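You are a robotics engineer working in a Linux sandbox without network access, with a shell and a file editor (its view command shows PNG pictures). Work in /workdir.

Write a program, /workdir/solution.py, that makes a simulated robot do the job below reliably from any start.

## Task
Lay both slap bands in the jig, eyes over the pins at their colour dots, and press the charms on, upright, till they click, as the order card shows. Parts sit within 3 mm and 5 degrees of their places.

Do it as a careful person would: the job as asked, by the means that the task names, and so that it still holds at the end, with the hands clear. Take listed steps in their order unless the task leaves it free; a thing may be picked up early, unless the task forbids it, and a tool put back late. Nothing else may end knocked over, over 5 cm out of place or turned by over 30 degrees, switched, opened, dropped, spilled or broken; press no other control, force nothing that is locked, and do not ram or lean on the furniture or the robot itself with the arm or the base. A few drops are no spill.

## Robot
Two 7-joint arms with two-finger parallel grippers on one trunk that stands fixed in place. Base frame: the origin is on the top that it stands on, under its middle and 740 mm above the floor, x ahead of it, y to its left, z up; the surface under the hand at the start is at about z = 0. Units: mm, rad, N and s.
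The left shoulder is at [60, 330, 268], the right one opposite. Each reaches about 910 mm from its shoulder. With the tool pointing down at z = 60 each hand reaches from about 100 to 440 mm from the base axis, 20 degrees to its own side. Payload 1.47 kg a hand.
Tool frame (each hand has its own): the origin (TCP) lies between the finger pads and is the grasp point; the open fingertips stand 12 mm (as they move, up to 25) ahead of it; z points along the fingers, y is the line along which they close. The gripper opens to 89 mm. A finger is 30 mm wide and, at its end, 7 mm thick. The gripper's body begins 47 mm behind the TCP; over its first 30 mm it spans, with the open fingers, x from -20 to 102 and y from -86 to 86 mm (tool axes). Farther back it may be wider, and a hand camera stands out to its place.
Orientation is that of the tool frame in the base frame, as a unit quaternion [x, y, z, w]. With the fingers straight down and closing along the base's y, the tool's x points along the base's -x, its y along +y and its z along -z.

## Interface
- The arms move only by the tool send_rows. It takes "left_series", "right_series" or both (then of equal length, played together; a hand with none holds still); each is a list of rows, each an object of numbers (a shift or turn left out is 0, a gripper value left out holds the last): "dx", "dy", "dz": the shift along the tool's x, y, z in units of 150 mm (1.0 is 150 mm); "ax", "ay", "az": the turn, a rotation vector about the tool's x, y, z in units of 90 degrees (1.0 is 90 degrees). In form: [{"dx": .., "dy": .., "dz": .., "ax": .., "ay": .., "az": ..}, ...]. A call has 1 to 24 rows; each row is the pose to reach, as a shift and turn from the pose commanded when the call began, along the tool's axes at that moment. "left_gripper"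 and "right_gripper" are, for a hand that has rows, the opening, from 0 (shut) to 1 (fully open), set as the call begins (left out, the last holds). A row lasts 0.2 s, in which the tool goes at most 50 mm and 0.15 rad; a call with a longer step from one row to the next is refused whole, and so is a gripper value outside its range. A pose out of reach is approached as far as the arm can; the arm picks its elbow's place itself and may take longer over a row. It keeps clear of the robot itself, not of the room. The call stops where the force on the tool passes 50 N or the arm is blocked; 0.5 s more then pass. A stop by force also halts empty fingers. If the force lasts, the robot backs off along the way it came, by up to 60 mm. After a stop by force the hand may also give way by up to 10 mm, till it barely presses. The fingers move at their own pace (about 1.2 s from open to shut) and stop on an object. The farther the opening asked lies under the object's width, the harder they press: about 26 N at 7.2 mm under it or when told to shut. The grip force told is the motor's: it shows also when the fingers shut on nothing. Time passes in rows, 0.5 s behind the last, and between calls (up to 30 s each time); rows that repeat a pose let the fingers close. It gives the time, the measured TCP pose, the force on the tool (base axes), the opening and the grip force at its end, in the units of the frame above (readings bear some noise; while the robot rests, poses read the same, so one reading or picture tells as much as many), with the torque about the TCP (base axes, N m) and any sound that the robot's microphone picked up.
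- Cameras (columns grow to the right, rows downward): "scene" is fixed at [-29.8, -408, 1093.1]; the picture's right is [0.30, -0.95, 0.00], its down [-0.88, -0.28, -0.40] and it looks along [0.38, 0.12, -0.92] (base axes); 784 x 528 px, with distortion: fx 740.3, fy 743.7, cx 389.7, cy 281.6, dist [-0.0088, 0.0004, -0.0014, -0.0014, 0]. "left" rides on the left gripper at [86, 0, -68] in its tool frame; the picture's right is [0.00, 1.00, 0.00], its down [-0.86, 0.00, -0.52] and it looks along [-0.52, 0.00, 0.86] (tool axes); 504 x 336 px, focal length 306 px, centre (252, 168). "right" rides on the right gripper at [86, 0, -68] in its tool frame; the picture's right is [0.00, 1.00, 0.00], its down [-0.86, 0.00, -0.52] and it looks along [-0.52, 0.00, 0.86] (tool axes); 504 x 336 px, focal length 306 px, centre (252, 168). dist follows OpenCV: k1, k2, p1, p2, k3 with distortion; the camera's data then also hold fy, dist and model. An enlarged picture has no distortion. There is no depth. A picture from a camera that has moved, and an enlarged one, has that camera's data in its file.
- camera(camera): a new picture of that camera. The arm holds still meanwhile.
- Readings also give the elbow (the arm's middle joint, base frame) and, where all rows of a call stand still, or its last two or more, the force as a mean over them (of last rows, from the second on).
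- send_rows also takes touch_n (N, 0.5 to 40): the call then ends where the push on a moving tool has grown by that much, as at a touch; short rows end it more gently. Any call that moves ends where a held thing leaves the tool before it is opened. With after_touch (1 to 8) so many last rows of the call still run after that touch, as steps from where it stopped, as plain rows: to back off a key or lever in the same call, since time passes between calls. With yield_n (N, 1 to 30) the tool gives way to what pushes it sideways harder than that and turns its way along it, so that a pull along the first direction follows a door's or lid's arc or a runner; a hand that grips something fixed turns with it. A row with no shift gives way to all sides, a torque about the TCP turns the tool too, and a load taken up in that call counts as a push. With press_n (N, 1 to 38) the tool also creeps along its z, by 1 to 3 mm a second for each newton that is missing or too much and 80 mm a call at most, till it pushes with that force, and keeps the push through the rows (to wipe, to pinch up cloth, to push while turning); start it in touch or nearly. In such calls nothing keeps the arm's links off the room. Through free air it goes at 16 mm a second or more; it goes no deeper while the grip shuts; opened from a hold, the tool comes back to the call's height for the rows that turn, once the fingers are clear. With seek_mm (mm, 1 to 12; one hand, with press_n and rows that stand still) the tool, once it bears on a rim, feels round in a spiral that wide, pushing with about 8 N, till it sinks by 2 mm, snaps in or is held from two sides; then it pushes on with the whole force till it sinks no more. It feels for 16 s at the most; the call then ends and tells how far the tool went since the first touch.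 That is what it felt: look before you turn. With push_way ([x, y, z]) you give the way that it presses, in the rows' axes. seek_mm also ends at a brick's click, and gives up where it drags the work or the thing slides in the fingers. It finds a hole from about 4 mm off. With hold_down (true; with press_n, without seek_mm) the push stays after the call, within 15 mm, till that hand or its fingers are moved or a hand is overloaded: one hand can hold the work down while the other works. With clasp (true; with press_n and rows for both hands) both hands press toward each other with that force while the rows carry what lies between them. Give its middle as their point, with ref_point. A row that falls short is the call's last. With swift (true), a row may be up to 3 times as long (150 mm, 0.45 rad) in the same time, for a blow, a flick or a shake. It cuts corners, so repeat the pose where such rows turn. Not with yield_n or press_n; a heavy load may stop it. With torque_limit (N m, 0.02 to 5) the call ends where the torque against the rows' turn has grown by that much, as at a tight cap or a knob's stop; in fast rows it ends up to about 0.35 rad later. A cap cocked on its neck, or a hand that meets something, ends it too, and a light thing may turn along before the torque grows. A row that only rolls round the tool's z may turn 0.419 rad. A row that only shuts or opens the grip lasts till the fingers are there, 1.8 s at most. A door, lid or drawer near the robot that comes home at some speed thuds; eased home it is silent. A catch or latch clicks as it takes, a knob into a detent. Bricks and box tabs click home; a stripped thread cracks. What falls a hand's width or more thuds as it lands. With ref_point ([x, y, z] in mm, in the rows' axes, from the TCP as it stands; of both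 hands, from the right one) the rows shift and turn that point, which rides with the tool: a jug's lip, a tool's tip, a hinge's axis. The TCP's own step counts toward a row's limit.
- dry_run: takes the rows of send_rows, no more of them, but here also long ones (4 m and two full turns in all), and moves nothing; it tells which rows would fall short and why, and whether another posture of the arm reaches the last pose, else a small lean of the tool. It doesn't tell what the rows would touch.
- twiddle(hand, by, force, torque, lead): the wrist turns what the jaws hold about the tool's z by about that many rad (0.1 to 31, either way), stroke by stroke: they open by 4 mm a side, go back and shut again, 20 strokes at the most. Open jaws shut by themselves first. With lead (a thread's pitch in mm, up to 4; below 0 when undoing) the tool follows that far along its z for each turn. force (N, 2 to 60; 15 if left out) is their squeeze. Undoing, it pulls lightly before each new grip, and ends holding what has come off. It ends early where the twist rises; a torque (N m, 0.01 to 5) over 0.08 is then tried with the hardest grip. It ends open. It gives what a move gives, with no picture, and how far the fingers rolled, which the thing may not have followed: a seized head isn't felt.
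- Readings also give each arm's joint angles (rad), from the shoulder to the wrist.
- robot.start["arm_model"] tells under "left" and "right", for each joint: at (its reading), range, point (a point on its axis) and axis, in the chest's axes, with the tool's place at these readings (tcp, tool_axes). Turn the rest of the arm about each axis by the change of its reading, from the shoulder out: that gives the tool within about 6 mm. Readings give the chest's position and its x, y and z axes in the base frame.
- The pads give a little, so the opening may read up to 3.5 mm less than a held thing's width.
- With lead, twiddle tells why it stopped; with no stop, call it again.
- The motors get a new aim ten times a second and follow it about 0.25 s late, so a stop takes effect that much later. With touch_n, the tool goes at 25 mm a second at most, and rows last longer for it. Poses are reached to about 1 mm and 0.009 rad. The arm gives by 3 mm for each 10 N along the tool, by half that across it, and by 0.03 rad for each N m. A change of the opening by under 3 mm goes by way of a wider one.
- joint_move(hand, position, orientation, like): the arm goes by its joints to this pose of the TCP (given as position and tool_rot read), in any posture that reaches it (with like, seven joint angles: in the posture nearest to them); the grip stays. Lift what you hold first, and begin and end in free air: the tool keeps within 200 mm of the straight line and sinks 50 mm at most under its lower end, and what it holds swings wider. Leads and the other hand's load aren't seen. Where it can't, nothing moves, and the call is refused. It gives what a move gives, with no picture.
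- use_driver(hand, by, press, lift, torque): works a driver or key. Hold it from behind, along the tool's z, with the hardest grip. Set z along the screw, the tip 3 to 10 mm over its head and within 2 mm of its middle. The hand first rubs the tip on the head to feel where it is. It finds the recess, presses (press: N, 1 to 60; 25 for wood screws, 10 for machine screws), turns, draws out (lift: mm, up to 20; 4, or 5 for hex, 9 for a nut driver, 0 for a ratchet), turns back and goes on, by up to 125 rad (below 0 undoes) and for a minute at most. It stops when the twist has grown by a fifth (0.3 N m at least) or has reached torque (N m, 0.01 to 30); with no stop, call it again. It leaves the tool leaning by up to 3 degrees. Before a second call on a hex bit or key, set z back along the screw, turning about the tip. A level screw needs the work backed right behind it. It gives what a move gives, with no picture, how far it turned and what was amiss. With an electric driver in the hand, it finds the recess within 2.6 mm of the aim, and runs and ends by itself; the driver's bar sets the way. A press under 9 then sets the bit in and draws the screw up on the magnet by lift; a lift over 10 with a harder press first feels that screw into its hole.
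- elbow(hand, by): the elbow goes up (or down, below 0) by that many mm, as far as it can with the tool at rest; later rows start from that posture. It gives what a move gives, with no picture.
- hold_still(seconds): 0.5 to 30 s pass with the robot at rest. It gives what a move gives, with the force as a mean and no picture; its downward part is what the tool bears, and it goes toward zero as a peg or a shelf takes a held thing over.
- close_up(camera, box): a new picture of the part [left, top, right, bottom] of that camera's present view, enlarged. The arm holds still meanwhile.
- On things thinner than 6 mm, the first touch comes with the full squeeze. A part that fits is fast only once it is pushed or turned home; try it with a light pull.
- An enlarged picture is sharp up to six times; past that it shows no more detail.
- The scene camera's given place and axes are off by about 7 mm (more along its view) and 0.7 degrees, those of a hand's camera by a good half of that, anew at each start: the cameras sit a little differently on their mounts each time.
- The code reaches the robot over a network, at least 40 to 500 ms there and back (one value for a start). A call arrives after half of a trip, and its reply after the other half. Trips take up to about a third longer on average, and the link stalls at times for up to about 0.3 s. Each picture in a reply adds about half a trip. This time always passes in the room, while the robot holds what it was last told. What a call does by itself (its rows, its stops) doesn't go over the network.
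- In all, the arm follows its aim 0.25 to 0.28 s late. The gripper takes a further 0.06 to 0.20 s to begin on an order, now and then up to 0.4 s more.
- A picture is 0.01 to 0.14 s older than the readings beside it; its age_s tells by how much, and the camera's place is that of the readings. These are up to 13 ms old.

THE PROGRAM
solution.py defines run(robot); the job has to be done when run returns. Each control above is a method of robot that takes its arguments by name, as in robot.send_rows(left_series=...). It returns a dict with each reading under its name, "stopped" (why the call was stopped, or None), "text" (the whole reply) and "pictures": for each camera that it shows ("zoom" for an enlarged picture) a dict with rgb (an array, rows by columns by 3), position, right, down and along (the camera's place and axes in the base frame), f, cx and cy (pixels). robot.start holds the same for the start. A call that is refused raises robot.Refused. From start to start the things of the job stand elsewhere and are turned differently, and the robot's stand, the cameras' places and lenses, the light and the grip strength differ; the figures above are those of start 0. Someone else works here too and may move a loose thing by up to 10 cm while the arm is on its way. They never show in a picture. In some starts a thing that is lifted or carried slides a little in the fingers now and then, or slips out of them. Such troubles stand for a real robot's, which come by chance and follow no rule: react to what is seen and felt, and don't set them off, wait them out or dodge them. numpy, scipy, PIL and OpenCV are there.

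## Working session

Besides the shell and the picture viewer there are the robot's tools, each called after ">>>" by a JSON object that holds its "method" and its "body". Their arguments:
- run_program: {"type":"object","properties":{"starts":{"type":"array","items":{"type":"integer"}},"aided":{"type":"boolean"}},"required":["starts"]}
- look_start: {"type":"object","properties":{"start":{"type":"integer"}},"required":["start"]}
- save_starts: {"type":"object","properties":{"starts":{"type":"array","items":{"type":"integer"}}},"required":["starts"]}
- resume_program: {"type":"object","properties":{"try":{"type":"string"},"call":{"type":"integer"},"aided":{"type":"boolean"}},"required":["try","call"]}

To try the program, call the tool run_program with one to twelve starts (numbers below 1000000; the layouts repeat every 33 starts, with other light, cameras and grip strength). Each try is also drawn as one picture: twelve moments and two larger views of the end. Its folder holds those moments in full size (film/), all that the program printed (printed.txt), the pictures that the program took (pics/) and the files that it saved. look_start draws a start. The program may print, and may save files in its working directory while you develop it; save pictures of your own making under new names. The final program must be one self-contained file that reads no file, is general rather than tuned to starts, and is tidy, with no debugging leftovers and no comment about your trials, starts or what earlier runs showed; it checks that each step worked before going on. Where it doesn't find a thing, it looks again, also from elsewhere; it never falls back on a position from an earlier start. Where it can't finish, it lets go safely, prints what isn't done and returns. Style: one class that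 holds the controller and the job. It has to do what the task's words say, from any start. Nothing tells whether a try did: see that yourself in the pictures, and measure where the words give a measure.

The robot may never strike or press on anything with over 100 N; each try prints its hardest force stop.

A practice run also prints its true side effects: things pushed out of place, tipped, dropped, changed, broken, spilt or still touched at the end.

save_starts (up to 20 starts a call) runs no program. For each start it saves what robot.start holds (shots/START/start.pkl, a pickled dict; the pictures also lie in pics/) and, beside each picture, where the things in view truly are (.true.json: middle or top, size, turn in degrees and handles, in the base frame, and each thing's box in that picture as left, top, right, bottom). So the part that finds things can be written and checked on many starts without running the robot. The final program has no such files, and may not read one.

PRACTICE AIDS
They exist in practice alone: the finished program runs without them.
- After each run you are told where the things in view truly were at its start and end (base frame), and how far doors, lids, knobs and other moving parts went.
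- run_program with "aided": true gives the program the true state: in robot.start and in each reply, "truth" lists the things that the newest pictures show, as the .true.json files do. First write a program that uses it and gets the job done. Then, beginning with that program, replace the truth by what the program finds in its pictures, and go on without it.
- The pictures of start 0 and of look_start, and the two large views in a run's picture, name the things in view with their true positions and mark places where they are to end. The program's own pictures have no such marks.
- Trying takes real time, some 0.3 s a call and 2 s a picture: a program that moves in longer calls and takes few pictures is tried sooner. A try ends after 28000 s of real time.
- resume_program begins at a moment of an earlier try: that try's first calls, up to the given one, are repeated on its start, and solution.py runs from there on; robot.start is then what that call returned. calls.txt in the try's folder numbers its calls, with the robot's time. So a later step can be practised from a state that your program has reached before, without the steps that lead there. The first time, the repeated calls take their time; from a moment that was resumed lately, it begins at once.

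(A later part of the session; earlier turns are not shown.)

View /workdir/v/a.png

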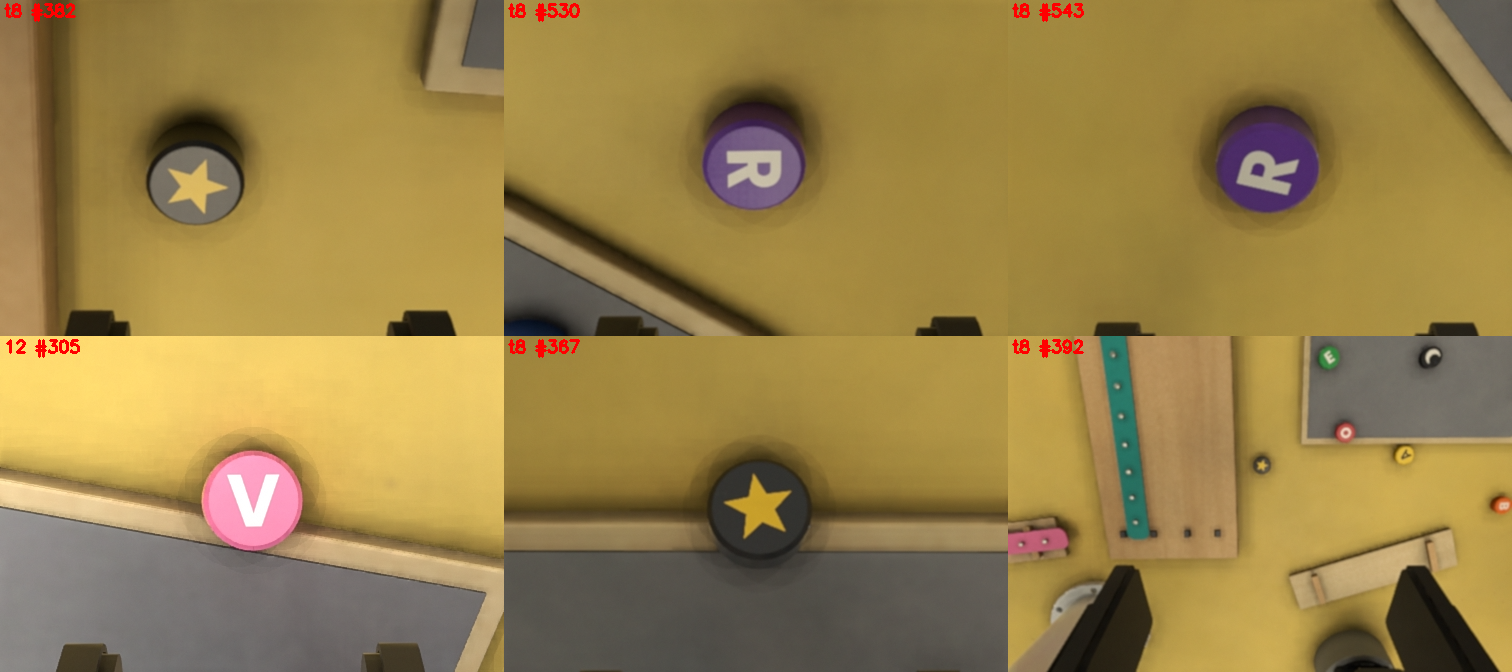

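```bash
cd /workdir; wc -l src/*.py; cat src/h_job.py
```

```text
  143 src/a_head.py
  161 src/b_vision.py
  125 src/c_survey.py
  103 src/d_card.py
  195 src/e_charm.py
  333 src/f_ctrl.py
  229 src/g_find.py
  513 src/h_job.py
 1802 total

    # ------------------------------------------------------------ taking and leaving things

    def plans(self, hand, grasp, release, opening, cost, **more):
        """Yields the plan to carry a thing between these tool poses, if the hand can do so."""
        posture = self.posture_for(hand, grasp, release)
        if all(self.within(hand, pose, opening, posture) for pose in (grasp, release)):
            tight = max(0.0, 1 - min(self.slack(hand, pose, posture) for pose in (grasp, release)) / 15)
            yield Thing(hand=hand, grasp=grasp, release=release, opening=opening, posture=posture,
                        cost=cost + tight + 0.8 * abs(posture), **more)

    def choose(self, plans):
        def cost(plan):
            rolls = [self.roll(plan.hand, pose, plan.posture) for pose in (self.pose(plan.hand), plan.grasp, plan.release)]
            return plan.cost + 0.2 * np.abs(np.diff(rolls)).sum() + 0.6 * (plan.hand != self.hand)

        return min(plans, key=cost, default=None)

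    def hover(self, plan, height=HOVER):
        self.use(plan.hand)
        self.travel(raised(plan.grasp, height - plan.grasp[2, 3]), plan.opening, plan.grasp, plan.posture)

    def take(self, thing, points, grasp, opening, width):
        """Comes down on a thing and shuts the fingers on it."""
        self.move(raised(grasp, 14), 30, opening=opening)
        self.settle(raised(grasp, 14), [(0, 0, 0)], 1.2)
        for _ in range(2):
            if self.move(grasp, 3, touch_n=5.0) and abs(self.pose()[2, 3] - grasp[2, 3]) < 1.0 or self.now['stopped']:
                break
        if self.pose()[2, 3] - grasp[2, 3] > 2.2:
            self.barred.append((self.hand, grasp))
            self.leads.append(thing)
            raise RuntimeError('the fingers came down on something')
        self.grip(width - 8)
        if abs(self.opening() - width + 0.5) > 3:
            self.grip(opening)
            self.leads.append(thing)
            raise RuntimeError('the thing is not in the fingers')
        self.held = Thing(grasp=inv(self.pose()) @ thing, points=points, width=width, opening=opening)
        self.held.grasp[1, 3] = 0

    def let_go(self):
        opening, self.held = self.held.opening, None
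        self.grip(opening)
        self.move(raised(self.aim[self.hand], 20), 10)

    def free_places(self, held, hand, near, pitch=0.0):
        """Tool poses that set a held thing down on bare table, those near this point first."""
        places = MAP[::13, ::13].reshape(-1, 2)
        places = places[on_map(self.room, places) > 38]
        others = np.reshape([charm.pose[:2, 3] for charm in self.charms + self.fallen], (-1, 2))
        load = carry(held.grasp, held.points)
        lowest = carry(tool((0, 0, 0), 0, pitch), np.vstack([load, finger_corners(held.width, 1)]))[:, 2].min()
        for place in places[np.argsort(norm(places - near[:2], axis=1))]:
            if (norm(others - place, axis=1) > 50).all() and not self.over_jig((*place, 0), 35):
                for roll in rad([120, -120, 90, -90, 150, -150] if pitch else [0, 60, -60, 120, -120]):
                    pose = tool((0, 0, 0.5 - lowest), self.bearing(hand, frame((*place, 0))) + roll, pitch)
                    pose[:2, 3] = place - carry(pose, load.mean(0))[:2]
                    body = carry(pose, np.vstack([hand_corners(held.opening), WRIST]))
                    if (on_map(self.room, carry(pose, load)).min() > 10 and on_map(self.room, body[body[:, 2] < 45]).min() > 0
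                            and self.within(hand, pose, held.opening, 0, load)):
                        yield pose

    def set_down(self, release):
        """Puts the held thing on the table and returns where it was left."""
        self.travel(raised(release, 22), onward=release)
        self.move(raised(release, -0.5), 3, touch_n=3.0)
        if self.pose()[2, 3] - release[2, 3] > 6:
            self.room = np.minimum(self.room, norm(MAP - release[:2, 3], axis=2))
            raise RuntimeError('the place was not free')
        left = self.pose() @ self.held.grasp
        self.let_go()
        return level((*left[:2, 3], 0), heading(left))

    def recover(self):
        """Leaves the working hand empty and off the work after a step has failed."""
        for attempt in range(5):
            try:
                if self.held and attempt < 3:
                    self.leads.append(self.set_down(next(self.free_places(self.held, self.hand, self.pose()[:3, 3]))))
                elif self.held:
                    self.leads.append(self.pose())
                    self.move(raised(self.pose(), 20 - self.pose()[2, 3]), 3, touch_n=3.0)
                    self.let_go()
                self.rise(HOVER)
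                return
            except Exception as trouble:
                print('While recovering:', repr(trouble))

    # ------------------------------------------------------------ bands

    @staticmethod
    def band_hold(band, x, yaw):
        """The tool pose, in a band's frame, that takes it by its edges; the fingertips pass it where they can."""
        backed = abs(abs(x) - RIDGE_X) < 22 or min(abs(band[2, 3] - BAND_THICK - floor) for floor in (0, JIG_TOP)) < 1.5
        return tool((x, 0, tip_reach(BAND_WIDTH) - BAND_THICK - (0.9 if backed else 2.3)), yaw)

    def band_plans(self, band, lane):
        for hand, x, yaw in product(SIDE, (0, -20, 20, -44, 44, -70, 70, -94, 84), (0, np.pi)):
            hold = self.band_hold(band, x, yaw)
            cost = abs(x) / 50 + 0.3 * (x * np.cos(yaw) > 0) + 0.8 * (abs(abs(x) - RIDGE_X) < 22)
            yield from self.plans(hand, band @ hold, self.lane_pose(lane) @ hold, BAND_OPENING, cost, x=x, yaw=yaw)

    def lay_band(self, lane):
        """Finds a lane's band, takes it by its edges and lays it."""
        band, lane.band = self.find_band(lane) if lane.band is None else lane.band, None
        band = level(band[:3, 3], heading(band)) if abs(band[2, 0]) < rad(2) and tilt(band) < LEANING else band
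        plan = self.choose(self.band_plans(band, lane))
        if plan is None:
            raise RuntimeError('no hand reaches both the band and its lane')
        self.hover(plan, 120)
        view = self.look()
        found = self.fit_band([view], lane, band, (2, 2, 1.5, .5, .5, 1))
        if found.score < 0.5 or apart(found.pose, band) > 5:
            self.leads.append(band)
            raise RuntimeError('the band is no longer where it was seen')
        band = laid_flat(view, found.pose, BAND_LEVELS)
        self.take(band, BAND_BODY, band @ self.band_hold(band, plan.x, plan.yaw), BAND_OPENING, BAND_WIDTH)
        if not any(self.seat_band(lane, feel) for feel in (False, False, True, True)):
            raise RuntimeError('the band did not go down over its pin')
        lane.laid = True
        self.let_go()

    def seat_band(self, lane, feel):
        """Measures the held band and the jig, then lowers the eye over the pin. Returns whether it went down."""
        above = raised(self.lane_pose(lane), 70) @ inv(self.held.grasp)
        inward, ahead = -lane.y * self.jig[:3, 1], (50 + self.held.grasp[0, 3]) * above[:3, 0]
        stations = [frame(shift) @ above for shift in (inward + ahead, ahead, inward)]
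        self.travel(next((pose for pose in stations if self.slack(self.hand, pose, self.posture[self.hand]) > 5), above))
        view = self.look()
        guess = view.tool @ self.held.grasp
        fits = [self.fit_band([view], lane, guess @ frame((slid, 0, 0)), (3, 1.5, 1, .4, 2, 2)) for slid in (0, -6, 6, -12, 12)]
        band = max(fits, key=lambda result: result.score - apart(result.pose, guess) / 100)
        if band.score < 0.5:
            raise RuntimeError('the band is not seen in the hand')
        self.held.grasp = inv(view.tool) @ band.pose
        hide(view, carry(band.pose, BAND_BODY), 1.5)
        self.follow_jig(view)
        seated = self.lane_pose(lane) @ inv(self.held.grasp)
        lowest = JIG_TOP + tip_reach(BAND_WIDTH)
        seated = raised(seated, max(0.0, lowest - seated[2, 3]))
        self.travel(raised(seated, 11), onward=seated)
        self.settle(raised(seated, 11), carry(self.held.grasp, [(EYE_X, 0, 0), (GUIDES[0, 0], 0, 0)]), 0.45)
        self.move(raised(seated, -0.5), 1.5, touch_n=3.0)
        if feel and self.pose()[2, 3] - seated[2, 3] > 2.2:
            self.play({self.hand: [self.aim[self.hand]] * 2}, press_n=4.0, seek_mm=3.0)
        return self.pose()[2, 3] - seated[2, 3] < 2.2

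    def check_band(self, lane):
        """Looks from both sides whether a band lies right; where it does not, notes how it lies."""
        views, right, ends = [], True, np.array([(EYE_X, 0, 0), (GUIDES[0, 0], 0, 0)])
        for side in (1, -1):
            views.append(self.look_down_on(self.lane_pose(lane)[:3, 3], 220, heading(self.jig) + side * np.pi / 2, 2 * np.pi, 0.0))
            self.follow_jig(views[-1])
            found = self.laid_band(views[-1], lane)
            misses = carry(inv(self.lane_pose(lane)) @ found.pose, ends) - ends
            right &= found.score > 0.45 and shows_ends(found) and np.abs(misses[:, :2]).max() < 2.0
        lane.laid = lane.done = right
        if not right:
            found = self.fit_band(views, lane, self.lane_pose(lane), (4, 4, 3, 2, 2, 2), (7, 5, 3, 2, 1, 0.7))
            if found.score > 0.6 and shows_ends(found):
                lane.band = found.pose
            else:
                self.leads.append(self.lane_pose(lane))

    # ------------------------------------------------------------ bringing charms

    def jig_points(self, near):
        """Points (x, y, top) of the jig and of all that stands on it round a place, but for a stud right there."""
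        points = [lattice(np.linspace(-140, 140, 71), np.linspace(-75, 75, 31), [0])]
        points += [guide + lattice((-4, 0, 4), (-3.5, 3.5), [4]) for guide in GUIDES]
        for lane in self.lanes:
            points += [lattice(np.arange(-114, 115, 4), lane.y + np.array([-12, 0, 12]), [BAND_THICK])]
            points += [disc_points((EYE_X, lane.y), 8.0, [2.5])]
        for slot in self.slots:
            if apart(self.slot_pose(slot), near) > 8:
                top, radii = (BAND_THICK + CHARM_THICK, (5, 10)) if slot.charm else (BAND_THICK + 5, [3])
                points.append(disc_points((slot.x, slot.lane.y), top, radii))
        points = carry(self.jig, np.vstack(points))
        return points[norm(points[:, :2] - near[:2, 3], axis=1) < 45]

    def obstacles(self, charm):
        gaps = norm(self.spots[:, :2] - charm.pose[:2, 3], axis=1)
        others = [disc_points(place, BOARD_TOP + CHARM_THICK) for place in self.spots[(gaps > 20) & (gaps < 60)]]
        return np.vstack([charm.clutter, self.jig_points(charm.pose)] + others)

    @staticmethod
    def charm_grasp(charm, yaw, offset=0.0):
        """The tool pose that takes a charm at this pose with this yaw, the charm this far off the pads' middle."""
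        middle = carry(charm, CHARM_MIDDLE)
        tips = middle[2] - 2.0 if tilt(charm) < LEANING else max(middle[2] - 2.0, BOARD_TOP + 1.5)
        return tool((*middle[:2], tips + tip_reach(CHARM_WIDTH)), yaw) @ frame((-offset, 0, 0))

    def holds(self, slot):
        """The ways in which a hand could hold a charm that sits on this stud; across the band is best."""
        seat, holds = self.slot_pose(slot), []
        obstacles = self.jig_points(seat)
        for turn, offset in product(rad(np.arange(0, 360, 15)), (0, 6, -6)):
            pose = self.charm_grasp(seat, heading(seat) + turn, offset)
            if not underfoot(pose, obstacles):
                cost = 0.6 * abs(np.sin(turn)) + abs(offset) / 8
                holds += [plan for hand in SIDE
                          for plan in self.plans(hand, pose, pose, CHARM_OPENING, cost, slot=slot, offset=offset)]
        return holds

    def charm_plans(self, charm, holds):
        """Ways to take a flat charm so that it comes upright into one of these holds."""
        obstacles = self.obstacles(charm)
        for hold, fold in product(holds, range(charm.design.folds * (tilt(charm.pose) < LEANING))):
            turn = heading(hold.release) - heading(self.jig) + 2 * np.pi * fold / charm.design.folds
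            grasp = self.charm_grasp(charm.pose, heading(charm.pose) + turn, hold.offset)
            if not underfoot(grasp, obstacles):
                yield from self.plans(hold.hand, grasp, hold.release, CHARM_OPENING, hold.cost, slot=hold.slot)

    def relay_plans(self, charm, holds):
        """Ways to bring a charm to a free place on the table from which it can go into one of these holds."""
        obstacles, best = self.obstacles(charm), sorted(holds, key=lambda hold: hold.cost)[:6]
        leaning = tilt(charm.pose) > LEANING
        turns = rad([0, 10, -10, 180, 170, 190] if leaning else np.arange(0, 360, 15))
        for hand in SIDE:
            grasps = [plan for turn, offset in product(turns, (0, 7, -7))
                      for pose in [self.charm_grasp(charm.pose, facing(charm.pose) + turn, offset)]
                      for cost in [underfoot(pose, obstacles) + abs(offset) / 10 + leaning * (abs(np.sin(turn)) + 0.3 * abs(turn))]
                      for plan in self.plans(hand, pose, pose, CHARM_OPENING, cost)]
            for plan in sorted(grasps, key=lambda plan: plan.cost)[:3]:
                held = self.would_hold(plan.grasp, charm)
                for release in islice(self.free_places(held, hand, self.workplace(best[0].hand)), 150):
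                    after = self.charm_at(charm.design, release @ held.grasp)
                    relays = list(self.plans(hand, plan.grasp, release, CHARM_OPENING, plan.cost, slot=None))
                    if relays and any(self.charm_plans(after, best)):
                        yield from relays
                        break

    def workplace(self, hand):
        """A place that this hand reaches with ease and the other one too."""
        return np.array([320.0, 0.3 * self.base[hand][1]])

    @staticmethod
    def would_hold(grasp, charm):
        return Thing(grasp=inv(grasp) @ charm.pose, points=CHARM_BODY, width=CHARM_WIDTH, opening=CHARM_OPENING)

    @staticmethod
    def charm_at(design, pose):
        return Thing(design=design, pose=level((*pose[:2, 3], CHARM_THICK), heading(pose)), clutter=np.empty((0, 3)))

    def plan_charm(self, charm, slots):
        holds = [hold for slot in slots for hold in self.holds(slot)]
        plan = holds and (self.choose(self.charm_plans(charm, holds)) or self.choose(self.relay_plans(charm, holds)))
        if not plan:
            raise RuntimeError('no hand can take this charm to its stud')
        return plan

    def forget(self, charm):
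        self.charms = [other for other in self.charms if other is not charm]
        self.spots = self.spots[norm(self.spots[:, :2] - charm.pose[:2, 3], axis=1) > 20]

    def bring_charm(self, charm, slots):
        """Sets a charm on one of these studs, by way of a free place if need be."""
        looks = 0
        for _ in range(10):
            plan = self.plan_charm(charm, slots)
            there = plan.hand == self.hand and plan.posture == self.posture[self.hand] and apart(self.pose(), plan.grasp) < 30
            if looks and there and norm(turn_between(self.pose(), plan.grasp)) < 0.6:
                self.forget(charm)
                self.take(charm.pose, CHARM_BODY, plan.grasp, CHARM_OPENING, CHARM_WIDTH)
                if plan.slot:
                    self.seat_charm(charm, plan)
                    return
                charm, looks = self.charm_at(charm.design, self.set_down(plan.release)), 0
                self.charms.append(charm)
                continue
            self.hover(plan)
            if looks < 2:
                self.forget(charm)
                expected, charm, looks = charm.pose, self.measure_charm(charm.design, charm.pose[:3, 3]), looks + 1
                if charm is None:
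                    self.leads.append(expected)
                    raise RuntimeError('a charm is no longer where it was seen')
                for slot in self.slots:
                    if slot.design is charm.design and not slot.charm and apart(self.slot_pose(slot), charm.pose) < 2.5:
                        slot.charm, self.clicked = charm, False
                        return
                self.charms.append(charm)
        raise RuntimeError('the charm could not be brought into a good grasp')

    def tip_plans(self, charm):
        """Ways to take a fallen charm and let it go on a free place, tipped toward lying face up."""
        obstacles, middle, lean = self.obstacles(charm), carry(charm.pose, CHARM_MIDDLE), tilt(charm.pose)
        if lean > np.pi - LEANING:
            turns, pitches, bite = np.arange(0, 360, 30), (-13, 64), (-3, 0, 0.2)
        elif lean > rad(120):
            turns, pitches, bite = (0, 180), (0, 60), (-4, 0, 1.5)
        else:
            turns, pitches, bite = (0, 180), (0, 50), (-5, 0, 4.0)
        for hand, turn in product(SIDE, turns):
            grasp = tool(middle, facing(charm.pose) + rad(turn), rad(pitches[0])) @ frame((-bite[0], 0, bite[2] - tip_reach(CHARM_WIDTH)))
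            cost = underfoot(grasp, obstacles) / 3 + 6 * (len(turns) == 2 and turn > 0)
            if self.within(hand, grasp, CHARM_OPENING, self.posture_for(hand, grasp)):
                releases = self.free_places(self.would_hold(grasp, charm), hand, self.workplace(hand), rad(pitches[1]))
                for release in islice(releases, 12):
                    yield from self.plans(hand, grasp, release, CHARM_OPENING, cost)

    def right_charm(self, charm):
        """Looks from two sides at a charm that has fallen on its edge or its face, and tips it on by a quarter turn."""
        views, ahead = [], facing(charm.pose)
        for turn in (0, np.pi):
            middle = carry(charm.pose, CHARM_MIDDLE)
            top = self.look_down_on(middle, 190, ahead + turn, 2 * np.pi, rad(-10))
            views.append(self.look(middle, 3.0))
        charm.pose = find_fallen(views, middle)
        if charm.pose is None:
            raise RuntimeError('what seemed a fallen charm is none')
        lift = min(CHARM_LEVELS - CHARM_THICK - carry(charm.pose, CHARM_BODY)[:, 2].min(), key=abs)
        charm.pose = raised(charm.pose, lift * (abs(lift) < 3.4))
        charm.clutter = self.clutter(top, charm.pose)
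        plan = self.choose(self.tip_plans(charm))
        if plan is None:
            raise RuntimeError('no hand can tip the fallen charm')
        self.hover(plan)
        self.forget(charm)
        self.take(charm.pose, CHARM_BODY, plan.grasp, CHARM_OPENING, CHARM_WIDTH)
        self.leads.append(self.set_down(plan.release))

    # ------------------------------------------------------------ putting charms on

    def find_stud(self, slot, held=None):
        """The pose in which this stud's charm is to end, from a picture of its band under the hand."""
        view = self.look()
        if held is not None:
            hide(view, carry(held, CHARM_BODY))
        found = self.laid_band(view, slot.lane)
        seat = level(carry(found.pose, (slot.x, 0, CHARM_THICK)), heading(found.pose))
        if found.score < 0.45 or apart(seat, self.slot_pose(slot)) > 4:
            slot.lane.done = False
            raise RuntimeError('the band is not seen in its place')
        self.note_jig(frame(0.5 * (seat - self.slot_pose(slot))[:3, 3]) @ self.jig)
        return seat

    @staticmethod
    def askew(design, pose, seat):
        return wrap(heading(pose) - heading(seat), 2 * np.pi / design.folds)

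    def measure_held(self, charm):
        """Measures how the charm sits in the fingers; if it has slid, its height and lean are left free."""
        guess = self.pose() @ self.held.grasp
        view = self.look(guess[:3, 3], 4.0)
        found = refit(view, charm, guess, (1.5, 1.5, .1, .5, .5, 4), (2.0, 1.2, 0.7, 0.5, 0.4))
        if not found.sure or found.score < 0.7 or apart(found.pose, guess) > 1.8:
            found = max((refit(view, charm, frame(view.tool[:3, :3] @ slid) @ guess, (3, 3, 3, 8, 8, 8), (2.5, 1.5, 1, 0.6, 0.4))
                         for slid in lattice((-4, 0, 4), [0], (0, 3))), key=lambda result: result.score)
        if not found.sure or tilt(found.pose) > LEANING:
            raise RuntimeError('the charm has shifted in the fingers')
        self.held.grasp = inv(view.tool) @ found.pose
        return found.pose

    def seat_charm(self, charm, plan):
        """Lowers the held charm onto its stud, upright, and lets go of it."""
        seated, self.clicked = plan.release, False
        for _ in range(3):
            self.travel(raised(seated, 48), onward=seated)
            held = self.measure_held(charm)
            seat = self.find_stud(plan.slot, held)
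            charm.pose = level(seat[:3, 3], heading(held) - self.askew(charm.design, held, seat))
            seated = charm.pose @ inv(self.held.grasp)
            if underfoot(seated, self.jig_points(seat), 0.0):
                raise RuntimeError('the charm has turned in the fingers')
            self.move(raised(seated, 8), 15)
            self.settle(raised(seated, 8), [self.held.grasp[:3, 3]], 0.5)
            self.move(raised(seated, -0.5), 1.2, touch_n=4.0)
            if not self.clicked and self.pose()[2, 3] - seated[2, 3] > 2.5:
                self.play({self.hand: [self.aim[self.hand]] * 2}, press_n=6.0, seek_mm=3.0)
            if self.clicked or self.pose()[2, 3] - seated[2, 3] < 2.5:
                plan.slot.charm = charm
                self.let_go()
                return
        raise RuntimeError('the charm did not go down over its stud')

    def inspect(self, slot):
        """Measures the charm on this stud and returns by how much it stands askew."""
        charm, seat = slot.charm, self.find_stud(slot)
        view = self.look(seat[:3, 3], 4.0)
        found = max((refit(view, charm, level(seat[:3, 3], heading(charm.pose) + turn), (2, 2, .3, .5, .5, 8), (2.5, 1.5, 1, 0.6, 0.4))
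                     for turn in rad([0, 12, -12, 24, -24, 36, -36])), key=lambda result: result.likeness + result.score)
        if not found.sure or apart(found.pose, seat) > 3:
            slot.charm = None
            self.leads.append(seat)
            raise RuntimeError('the charm is not seen on its stud')
        charm.pose = level((*found.pose[:2, 3], seat[2, 3]), heading(found.pose))
        return self.askew(charm.design, found.pose, seat)

    def twist(self, charm, hold, by):
        """Turns a charm on its stud."""
        start, end = (self.charm_grasp(charm.pose, heading(hold.grasp) + side * by / 2, hold.offset) for side in (-1, 1))
        self.take(charm.pose, CHARM_BODY, start, CHARM_OPENING, CHARM_WIDTH)
        self.move(end @ inv(start) @ self.aim[self.hand], torque_limit=0.3)
        charm.pose = level(charm.pose[:3, 3], heading(charm.pose) + by)
        self.let_go()

    def press(self, charm, hold, force):
        """Presses a charm down with the shut fingertips."""
        touching = tool(charm.pose[:3, 3] + (0, 0, tip_reach(0)), heading(hold.grasp)) @ frame((-0.4 * hold.offset, 0, 0))
        self.move(raised(touching, 12), 15, opening=0.0)
        self.move(raised(touching, 3), 5)
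        self.move(raised(touching, -force / 2.2), 1.5, touch_n=force)
        self.move(raised(self.aim[self.hand], 12), 6)

    def fasten(self, slot):
        """Sees to it that the charm on this stud stands upright and has clicked."""
        pushes = list(PUSHES)
        for _ in range(8):
            hold = self.choose(self.holds(slot))
            if hold is None:
                raise RuntimeError('no hand reaches the charm on its stud')
            self.hover(hold, hold.grasp[2, 3] + 48)
            askew = self.inspect(slot)
            if abs(askew) > rad(3.5 if self.clicked else 2.0):
                self.twist(slot.charm, hold, -np.clip(askew, -rad(24), rad(24)))
            elif self.clicked:
                slot.done = True
                return
            elif pushes:
                self.press(slot.charm, hold, pushes.pop(0))
            else:
                break
        raise RuntimeError('the charm did not click' if not self.clicked else 'the charm would not stand upright')

    def next_charm(self, slots):
        """Deals with a charm that the order still needs: first one astray on the jig, then those for cramped studs."""
        def room(slot):
            return min(NEAR, *(norm(self.spoke(hand, self.slot_pose(slot))) for hand in SIDE))

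        def rank(charm):
            return (not self.over_jig(charm.pose[:3, 3]), min(room(slot) for slot in slots if slot.design is charm.design),
                    norm(self.spoke(self.hand, charm.pose)) > FAR, apart(charm.pose, self.jig))

        charm = min((c for c in self.charms if any(slot.design is c.design for slot in slots)), key=rank, default=None)
        if self.fallen and self.tips < 2 * ATTEMPTS and (charm is None or self.over_jig(self.fallen[-1].pose[:3, 3])):
            self.tips += 1
            self.right_charm(self.fallen.pop())
            return
        if charm is None:
            self.survey(for_charms=True)
            for slot in slots:
                slot.failures += 2 * all(other.design is not slot.design for other in self.charms)
            return
        slots = [slot for slot in slots if slot.design is charm.design]
        for slot in slots:
            slot.failures += 1
        self.bring_charm(charm, [slot for slot in slots if room(slot) == min(map(room, slots))])
        for slot in slots:
            slot.failures = 0

    # ------------------------------------------------------------ the whole job

    def step(self):
        """Does the next thing that is missing. Returns False when nothing is left that can be done."""
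        lanes = [lane for lane in self.lanes if not lane.done and (lane.laid or lane.failures < ATTEMPTS)]
        slots = [slot for slot in self.slots if slot.lane.done and not slot.done and slot.failures < ATTEMPTS]
        loose = [slot for slot in slots if slot.charm]
        if not self.jig_known:
            self.find_jig()
        elif not self.slots:
            self.read_card()
        elif len(self.calibrated) < 2:
            self.calibrate(min(set(SIDE) - self.calibrated, key=lambda hand: hand != self.hand))
        elif self.table is None:
            self.map_table()
        elif lanes:
            lanes[0].failures += not lanes[0].laid
            (self.check_band if lanes[0].laid else self.lay_band)(lanes[0])
        elif loose:
            loose[0].failures += 2
            self.fasten(loose[0])
        elif slots and self.leads:
            self.search(self.leads.pop()[:3, 3])
        elif slots:
            self.next_charm(slots)
        elif not self.reviewed:
            self.reviewed = True
            for lane in self.lanes:
                lane.done = False
        else:
            return False
        return True

    def run(self):
        setbacks = record = 0
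        while setbacks < 12:
            try:
                if not self.step():
                    break
            except Exception as trouble:
                print('Setback:', trouble)
                setbacks += 1
                self.recover()
                if setbacks % 4 == 0:
                    self.barred.clear()
            progress = sum(part.done for part in self.lanes + self.slots)
            if progress > record:
                setbacks, record = 0, progress
        for hand in SIDE:
            try:
                self.park(hand)
            except Exception as trouble:
                print('While parking:', trouble)
        missing = [] if self.slots else ['reading the order card']
        missing += [f'band {index + 1}' for index, lane in enumerate(self.lanes) if not lane.done]
        missing += [f'charm {index % 7 + 1} of band {index // 7 + 1}' for index, slot in enumerate(self.slots) if not slot.done]
        print('Not done: ' + ', '.join(missing) if missing else 'Both bands are laid and all charms are on.')


def run(robot):
    Bracelets(robot).run()
```

```bash
cd /workdir; cat src/a_head.py src/c_survey.py
```

```text
"""Lays two slap bands in their jig and presses charms onto them as the order card shows.

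Everything is found with the two hand cameras. Lengths are in mm, angles in rad, poses are 4 x 4
matrices in the base frame. The x axis of the jig and of a band runs from the eye to the far end;
the y axis of a charm points to the top of its sign. The origin of each lies in its top face.
"""
from contextlib import suppress
from functools import lru_cache
from itertools import islice, product
from types import SimpleNamespace as Thing

import cv2
import numpy as np
from numpy import radians as rad
from numpy.linalg import inv, norm
from scipy import ndimage
from scipy.spatial.transform import Rotation

SIDE = {'left': 1, 'right': -1}
PICTURE = np.array([504, 336])
CAMERA_PLACE = (86.5, 0.0, -68.0)

JIG_TOP = 20.0
LANES = (36.0, -36.0)
EYE_X = -104.0
STUDS_X = -76.0 + 28.0 * np.arange(7)
DOTS = np.array([[-128.0, y, 0.0] for y in LANES])
GUIDES = np.array([[108.0, y + side * 16.8, 2.5] for y in LANES for side in (1, -1)])
BAND_THICK, BAND_WIDTH, REST_TOP, RIDGE_X = 3.0, 25.0, 16.0, 70.0
CHARM_THICK, CHARM_WIDTH, BOARD_TOP = 10.0, 20.0, 7.0
BAND_LEVELS = BAND_THICK + np.array([0.0, REST_TOP, JIG_TOP])
CHARM_LEVELS = CHARM_THICK + np.array([0.0, BOARD_TOP, JIG_TOP, JIG_TOP + BAND_THICK])
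LEANING, FALLEN = rad(11), rad(58)


# ---------------------------------------------------------------- geometry

def wrap(angle, period=2 * np.pi):
    return (angle + period / 2) % period - period / 2


def frame(shift=(0, 0, 0), turn=(0, 0, 0)):
    pose = np.eye(4)
    pose[:3, :3] = Rotation.from_rotvec(turn).as_matrix()
    pose[:3, 3] = shift
    return pose


def level(place, yaw):
    return frame(place, (0, 0, yaw))


def tool(place, yaw, pitch=0.0):
    """A tool that points down, with its camera on the side that yaw names."""
    return level(place, yaw) @ frame(turn=(np.pi, 0, 0)) @ frame(turn=(0, pitch, 0))


def heading(pose):
    return np.arctan2(pose[1, 0], pose[0, 0])


def tilt(pose):
    return np.arccos(np.clip(pose[2, 2], -1, 1))


def facing(pose):
    """The way over the table to which a pose leans."""
    return np.arctan2(pose[1, 2], pose[0, 2])


def turn_between(a, b):
    return Rotation.from_matrix(a[:3, :3].T @ b[:3, :3]).as_rotvec()


def carry(pose, points):
    return np.asarray(points, float) @ pose[:3, :3].T + pose[:3, 3]


def raised(pose, by):
    return frame((0, 0, by)) @ pose


def apart(a, b):
    """The distance over the table between two poses."""
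    return norm(a[:2, 3] - b[:2, 3])


def lattice(xs, ys, zs):
    return np.array(list(product(xs, ys, zs)), float)


def ring(x, y, z, radius, angles=np.arange(0, 360, 10)):
    a = rad(angles)
    return np.c_[x + radius * np.cos(a), y + radius * np.sin(a), np.full(len(a), z)]


def tip_reach(opening):
    """How far the fingertips stand ahead of the TCP."""
    return np.sqrt(55.0 ** 2 - ((opening - 18.0) / 2) ** 2) - 29.6


def finger_corners(opening, side):
    """A convex body around one finger, in tool axes."""
    inner, tip = opening / 2, tip_reach(opening)
    return np.vstack([lattice((-15, 15), (side * inner, side * (inner + thick)), [tip - back])
                      for back, thick in ((0, 7), (28, 15), (62, 34))])


# ---------------------------------------------------------------- shapes of the parts

def outline(points, hole=False, convex=True, weight=1.0, crease=False):
    """An outline where the thing's own colour ends or, for a crease, where the colour changes at all."""
    return Thing(points=np.asarray(points, float), sign=-1 if hole else 1, convex=convex, weight=weight, crease=crease)


def band_corners():
    quarter = np.arange(0, 91, 15)
    corners = ((1, 1, 8.5, 0), (-1, 1, 6.0, 90), (-1, -1, 6.0, 180), (1, -1, 8.5, 270))
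    return np.vstack([ring(sx * (115 - r), sy * (BAND_WIDTH / 2 - r), z, r, a + quarter)
                      for sx, sy, r, a in corners for z in (-0.3, 0.3 - BAND_THICK)])


def stud_outline(x):
    return outline(np.vstack([ring(x, 0, 3.6, 2.75), ring(x, 0, 5.0, 1.6)]), hole=True)


JIG = Thing(body=lattice(np.arange(-120, 121, 16), (-66, -8, 8, 66), [0]),
            parts=[outline(lattice((-139.7, 139.7), (-74.7, 74.7), (-0.5, -19.5)), weight=0.4)]
            + [outline(ring(*dot, 6.0), hole=True) for dot in DOTS]
            + [outline(guide + lattice((-3.9, 3.9), (-3.5, 3.5), (-2.5, 2.3)), hole=True) for guide in GUIDES])
BAND = Thing(body=lattice(np.arange(-90, 107, 7), (-7, 7), [0]),
             parts=[outline(band_corners()), outline(ring(EYE_X, 0, -1.5, 3.0), hole=True)]
             + [stud_outline(x) for x in STUDS_X])
LAID_BAND = Thing(body=BAND.body, parts=[BAND.parts[0], stud_outline(EYE_X), *BAND.parts[2:]])
RIM = Thing(body=ring(0, 0, 0, 8.3),
            parts=[outline(np.vstack([ring(0, 0, z, r, np.arange(0, 360, 5)) for z, r in ((0, 9), (-1, 10), (-9.4, 10))]),
                           crease=True),
                   outline(ring(0, 0, 0, 9, np.arange(0, 360, 5)), weight=0.5, crease=True)])
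BLANK = Thing(body=RIM.body,
              parts=[outline(np.vstack([RIM.parts[0].points, ring(0, 0, -CHARM_THICK, 9.4)]), crease=True)]
              + [outline(ring(0, 0, z, 3.4), crease=True) for z in (0, -CHARM_THICK)])
CHARM_MIDDLE = np.array([0, 0, -CHARM_THICK / 2])
CHARM_BODY, BAND_BODY = RIM.parts[0].points, lattice(np.linspace(-115, 115, 13), (-12.5, 12.5), (0, -BAND_THICK))


# ---------------------------------------------------------------- finding things on the table

MAP_STEP = 2.0
MAP = np.stack(np.meshgrid(np.arange(-40, 800, MAP_STEP), np.arange(-900, 900, MAP_STEP), indexing='ij'), -1)


def on_map(image, places):
    """Reads a map of the table at these places."""
    cells = (np.asarray(places, float)[..., :2] - MAP[0, 0]) / MAP_STEP
    return sample(image.astype(np.float32), cells[..., ::-1])


def mosaic(views, images, z):
    """Lays one-channel images of the views onto the level z; each spot comes from its most central view."""
    points = np.dstack([MAP, np.full(MAP.shape[:2], z)])
    result, best = np.zeros((2,) + MAP.shape[:2], np.float32)
    for view, image in zip(views, images):
        pixels, _ = project(view, points)
        inside = sample(ndimage.distance_transform_edt(np.pad(view.clear, 1))[1:-1, 1:-1].astype(np.float32), pixels)
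        better = inside > np.maximum(best, 1)
        result[better], best[better] = sample(image.astype(np.float32), pixels)[better], inside[better]
    return result


def has_hue(view, colour):
    way, chroma = colour[:3] - 1 / 3, view.tint[..., :3] - 1 / 3
    along = chroma @ way / (way @ way)
    across = norm(chroma - along[..., None] * way, axis=2)
    return (along > 0.55) & (across < 0.4 * along * norm(way)) & (view.clear > 0.5)


def bare_table(view, colour):
    """Where the view shows the table, whose colour is about this one."""
    chroma = cv2.GaussianBlur(view.tint, (0, 0), 1.0)[..., :3]
    alike = (norm(chroma - colour[:3], axis=2) < 0.05) & (view.clear > 0.5)
    return norm(chroma - np.median(chroma[alike], 0), axis=2) < 0.04 if alike.mean() > 0.02 else alike


def colour_at(views, points):
    looks = [(view, project(view, points)[0]) for view in views]
    colours = np.vstack([sample(view.tint, pixels)[visible(view, pixels)] for view, pixels in looks])
    return np.median(colours, 0) if len(colours) else None


def spots(view, width, z):
    """Places and strengths of things about this wide that differ from all round them, clearest first."""
    size = width * view.f / (view.eye[2, 3] - z)
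    colours = np.dstack([view.tint[..., 1:] * SHADED[1:], view.tint[..., 0], view.clear])
    weakest, ways = np.ones_like(view.clear), np.zeros_like(view.clear)
    for way in ring(0, 0, 0, size * 1.1, np.arange(0, 360, 15))[:, :2]:
        beside = cv2.warpAffine(colours, np.c_[np.eye(2), way], tuple(PICTURE))
        known = (beside[..., 4] * view.clear > 0.99).astype(np.float32)
        differs = np.minimum(norm((beside - colours)[..., :4], axis=2), 0.2) * known
        share, total = (cv2.GaussianBlur(image, (0, 0), size / 4) for image in (known, differs))
        weakest = np.where(share > 0.8, np.minimum(weakest, total / (share + 1e-6)), weakest)
        ways += share > 0.8
    strength = weakest * (ways > 13)
    rows, columns = np.nonzero((strength > 0.03) & (strength == ndimage.maximum_filter(strength, int(size * 1.3) | 1)))
    order = np.argsort(-strength[rows, columns])
    return ground(view, np.c_[columns, rows][order], z), strength[rows, columns][order]


def locate_jig(views):
    """The jig's rough pose, from the pattern of its two dots and four guides."""
    found = np.vstack([spots(view, 11.0, JIG_TOP)[0] for view in views])[:, :2]
    marks = np.vstack([DOTS, GUIDES])[:, :2]
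    gaps = norm(found[:, None] - found, axis=2)
    guesses = []
    for a, b in product(marks[:2], marks[2:]):
        for i, j in zip(*np.nonzero(np.abs(gaps - norm(b - a)) < 9)):
            yaw = np.arctan2(*(found[j] - found[i])[::-1]) - np.arctan2(*(b - a)[::-1])
            turn = np.array([[np.cos(yaw), np.sin(yaw)], [-np.sin(yaw), np.cos(yaw)]])
            centre = (found[i] + found[j] - (a + b) @ turn) / 2
            misses = norm((marks @ turn + centre)[:, None] - found, axis=2).min(1)
            between = (np.abs((found - centre) @ turn.T) < (125, 12)).all(1).sum()
            guesses.append((np.minimum(misses, 12).sum() + 4 * between, *centre, yaw))
    poses = []
    for _, x, y, yaw in sorted(guesses):
        if len(poses) < 8 and all(norm(p[:2, 3] - (x, y)) > 8 or abs(wrap(heading(p) - yaw)) > 0.1 for p in poses):
            poses.append(level((x, y, JIG_TOP), yaw))
    fits = [fit([view], JIG, pose, (9, 9, 5, .3, .3, 3), (10, 7, 4, 3)) for pose in poses for view in views]
    return max(fits, key=lambda result: result.agree[1:] @ (result.seen[1:] > 5) + result.agree[0], default=None)


def band_guesses(views, colour):
    """Rough poses of the long, narrow things of this colour, the longest first."""
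    top = REST_TOP + BAND_THICK
    mask = ndimage.binary_fill_holes(mosaic(views, [has_hue(view, colour) for view in views], top) > 0.5)
    labels, _ = ndimage.label(mask)
    guesses = []
    for label in 1 + np.nonzero(np.bincount(labels.ravel())[1:] * MAP_STEP ** 2 > 1500)[0]:
        places = MAP[labels == label]
        way = np.linalg.eigh(np.cov(places.T))[1][:, 1]
        along = (places - places.mean(0)) @ way
        width = np.sqrt(12) * np.std(places @ (way[1], -way[0]))
        if 90 < np.ptp(along) < 270 and 15 < width < 40:
            middle = places.mean(0) + way * (along.max() + along.min()) / 2
            guesses.append((np.ptp(along), level((*middle, top), np.arctan2(way[1], way[0]))))
    return [pose for _, pose in sorted(guesses, key=lambda guess: -guess[0])]


def shows_ends(band):
    """Whether a band's fit rests on both its ends, without which it could be off by a stud."""
    return all((band.matched[:, 0] * side > 111).sum() >= 3 for side in (1, -1))


def locate_band(view, colour):
    """The pose of the band of this colour, where the view shows its eye and both its ends, or None."""
    fits = []
    for guess, z, turn in product(band_guesses([view], colour)[:2], (BAND_THICK, JIG_TOP), (0, np.pi)):
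        place = ground(view, project(view, guess[:3, 3])[0], z)
        found = fit([view], BAND, level(place, heading(guess) + turn), (6, 6, 8, 2, 4, 3), (6, 4, 2.5, 1.5, 1))
        if shows_ends(found) and found.score > 0.5 and found.agree[1] > 0.3:
            fits.append(found)
    return max(fits, key=lambda result: result.score).pose if fits else None


def laid_flat(view, pose, levels):
    """The pose put onto the nearest of these levels, along its line of sight, if it about lies there."""
    z = min(levels, key=lambda height: abs(height - pose[2, 3]))
    if abs(z - pose[2, 3]) > 3.4 or abs(pose[2, 0]) > rad(2) or tilt(pose) > LEANING:
        return pose
    return level(ground(view, project(view, pose[:3, 3])[0], z), heading(pose))
```

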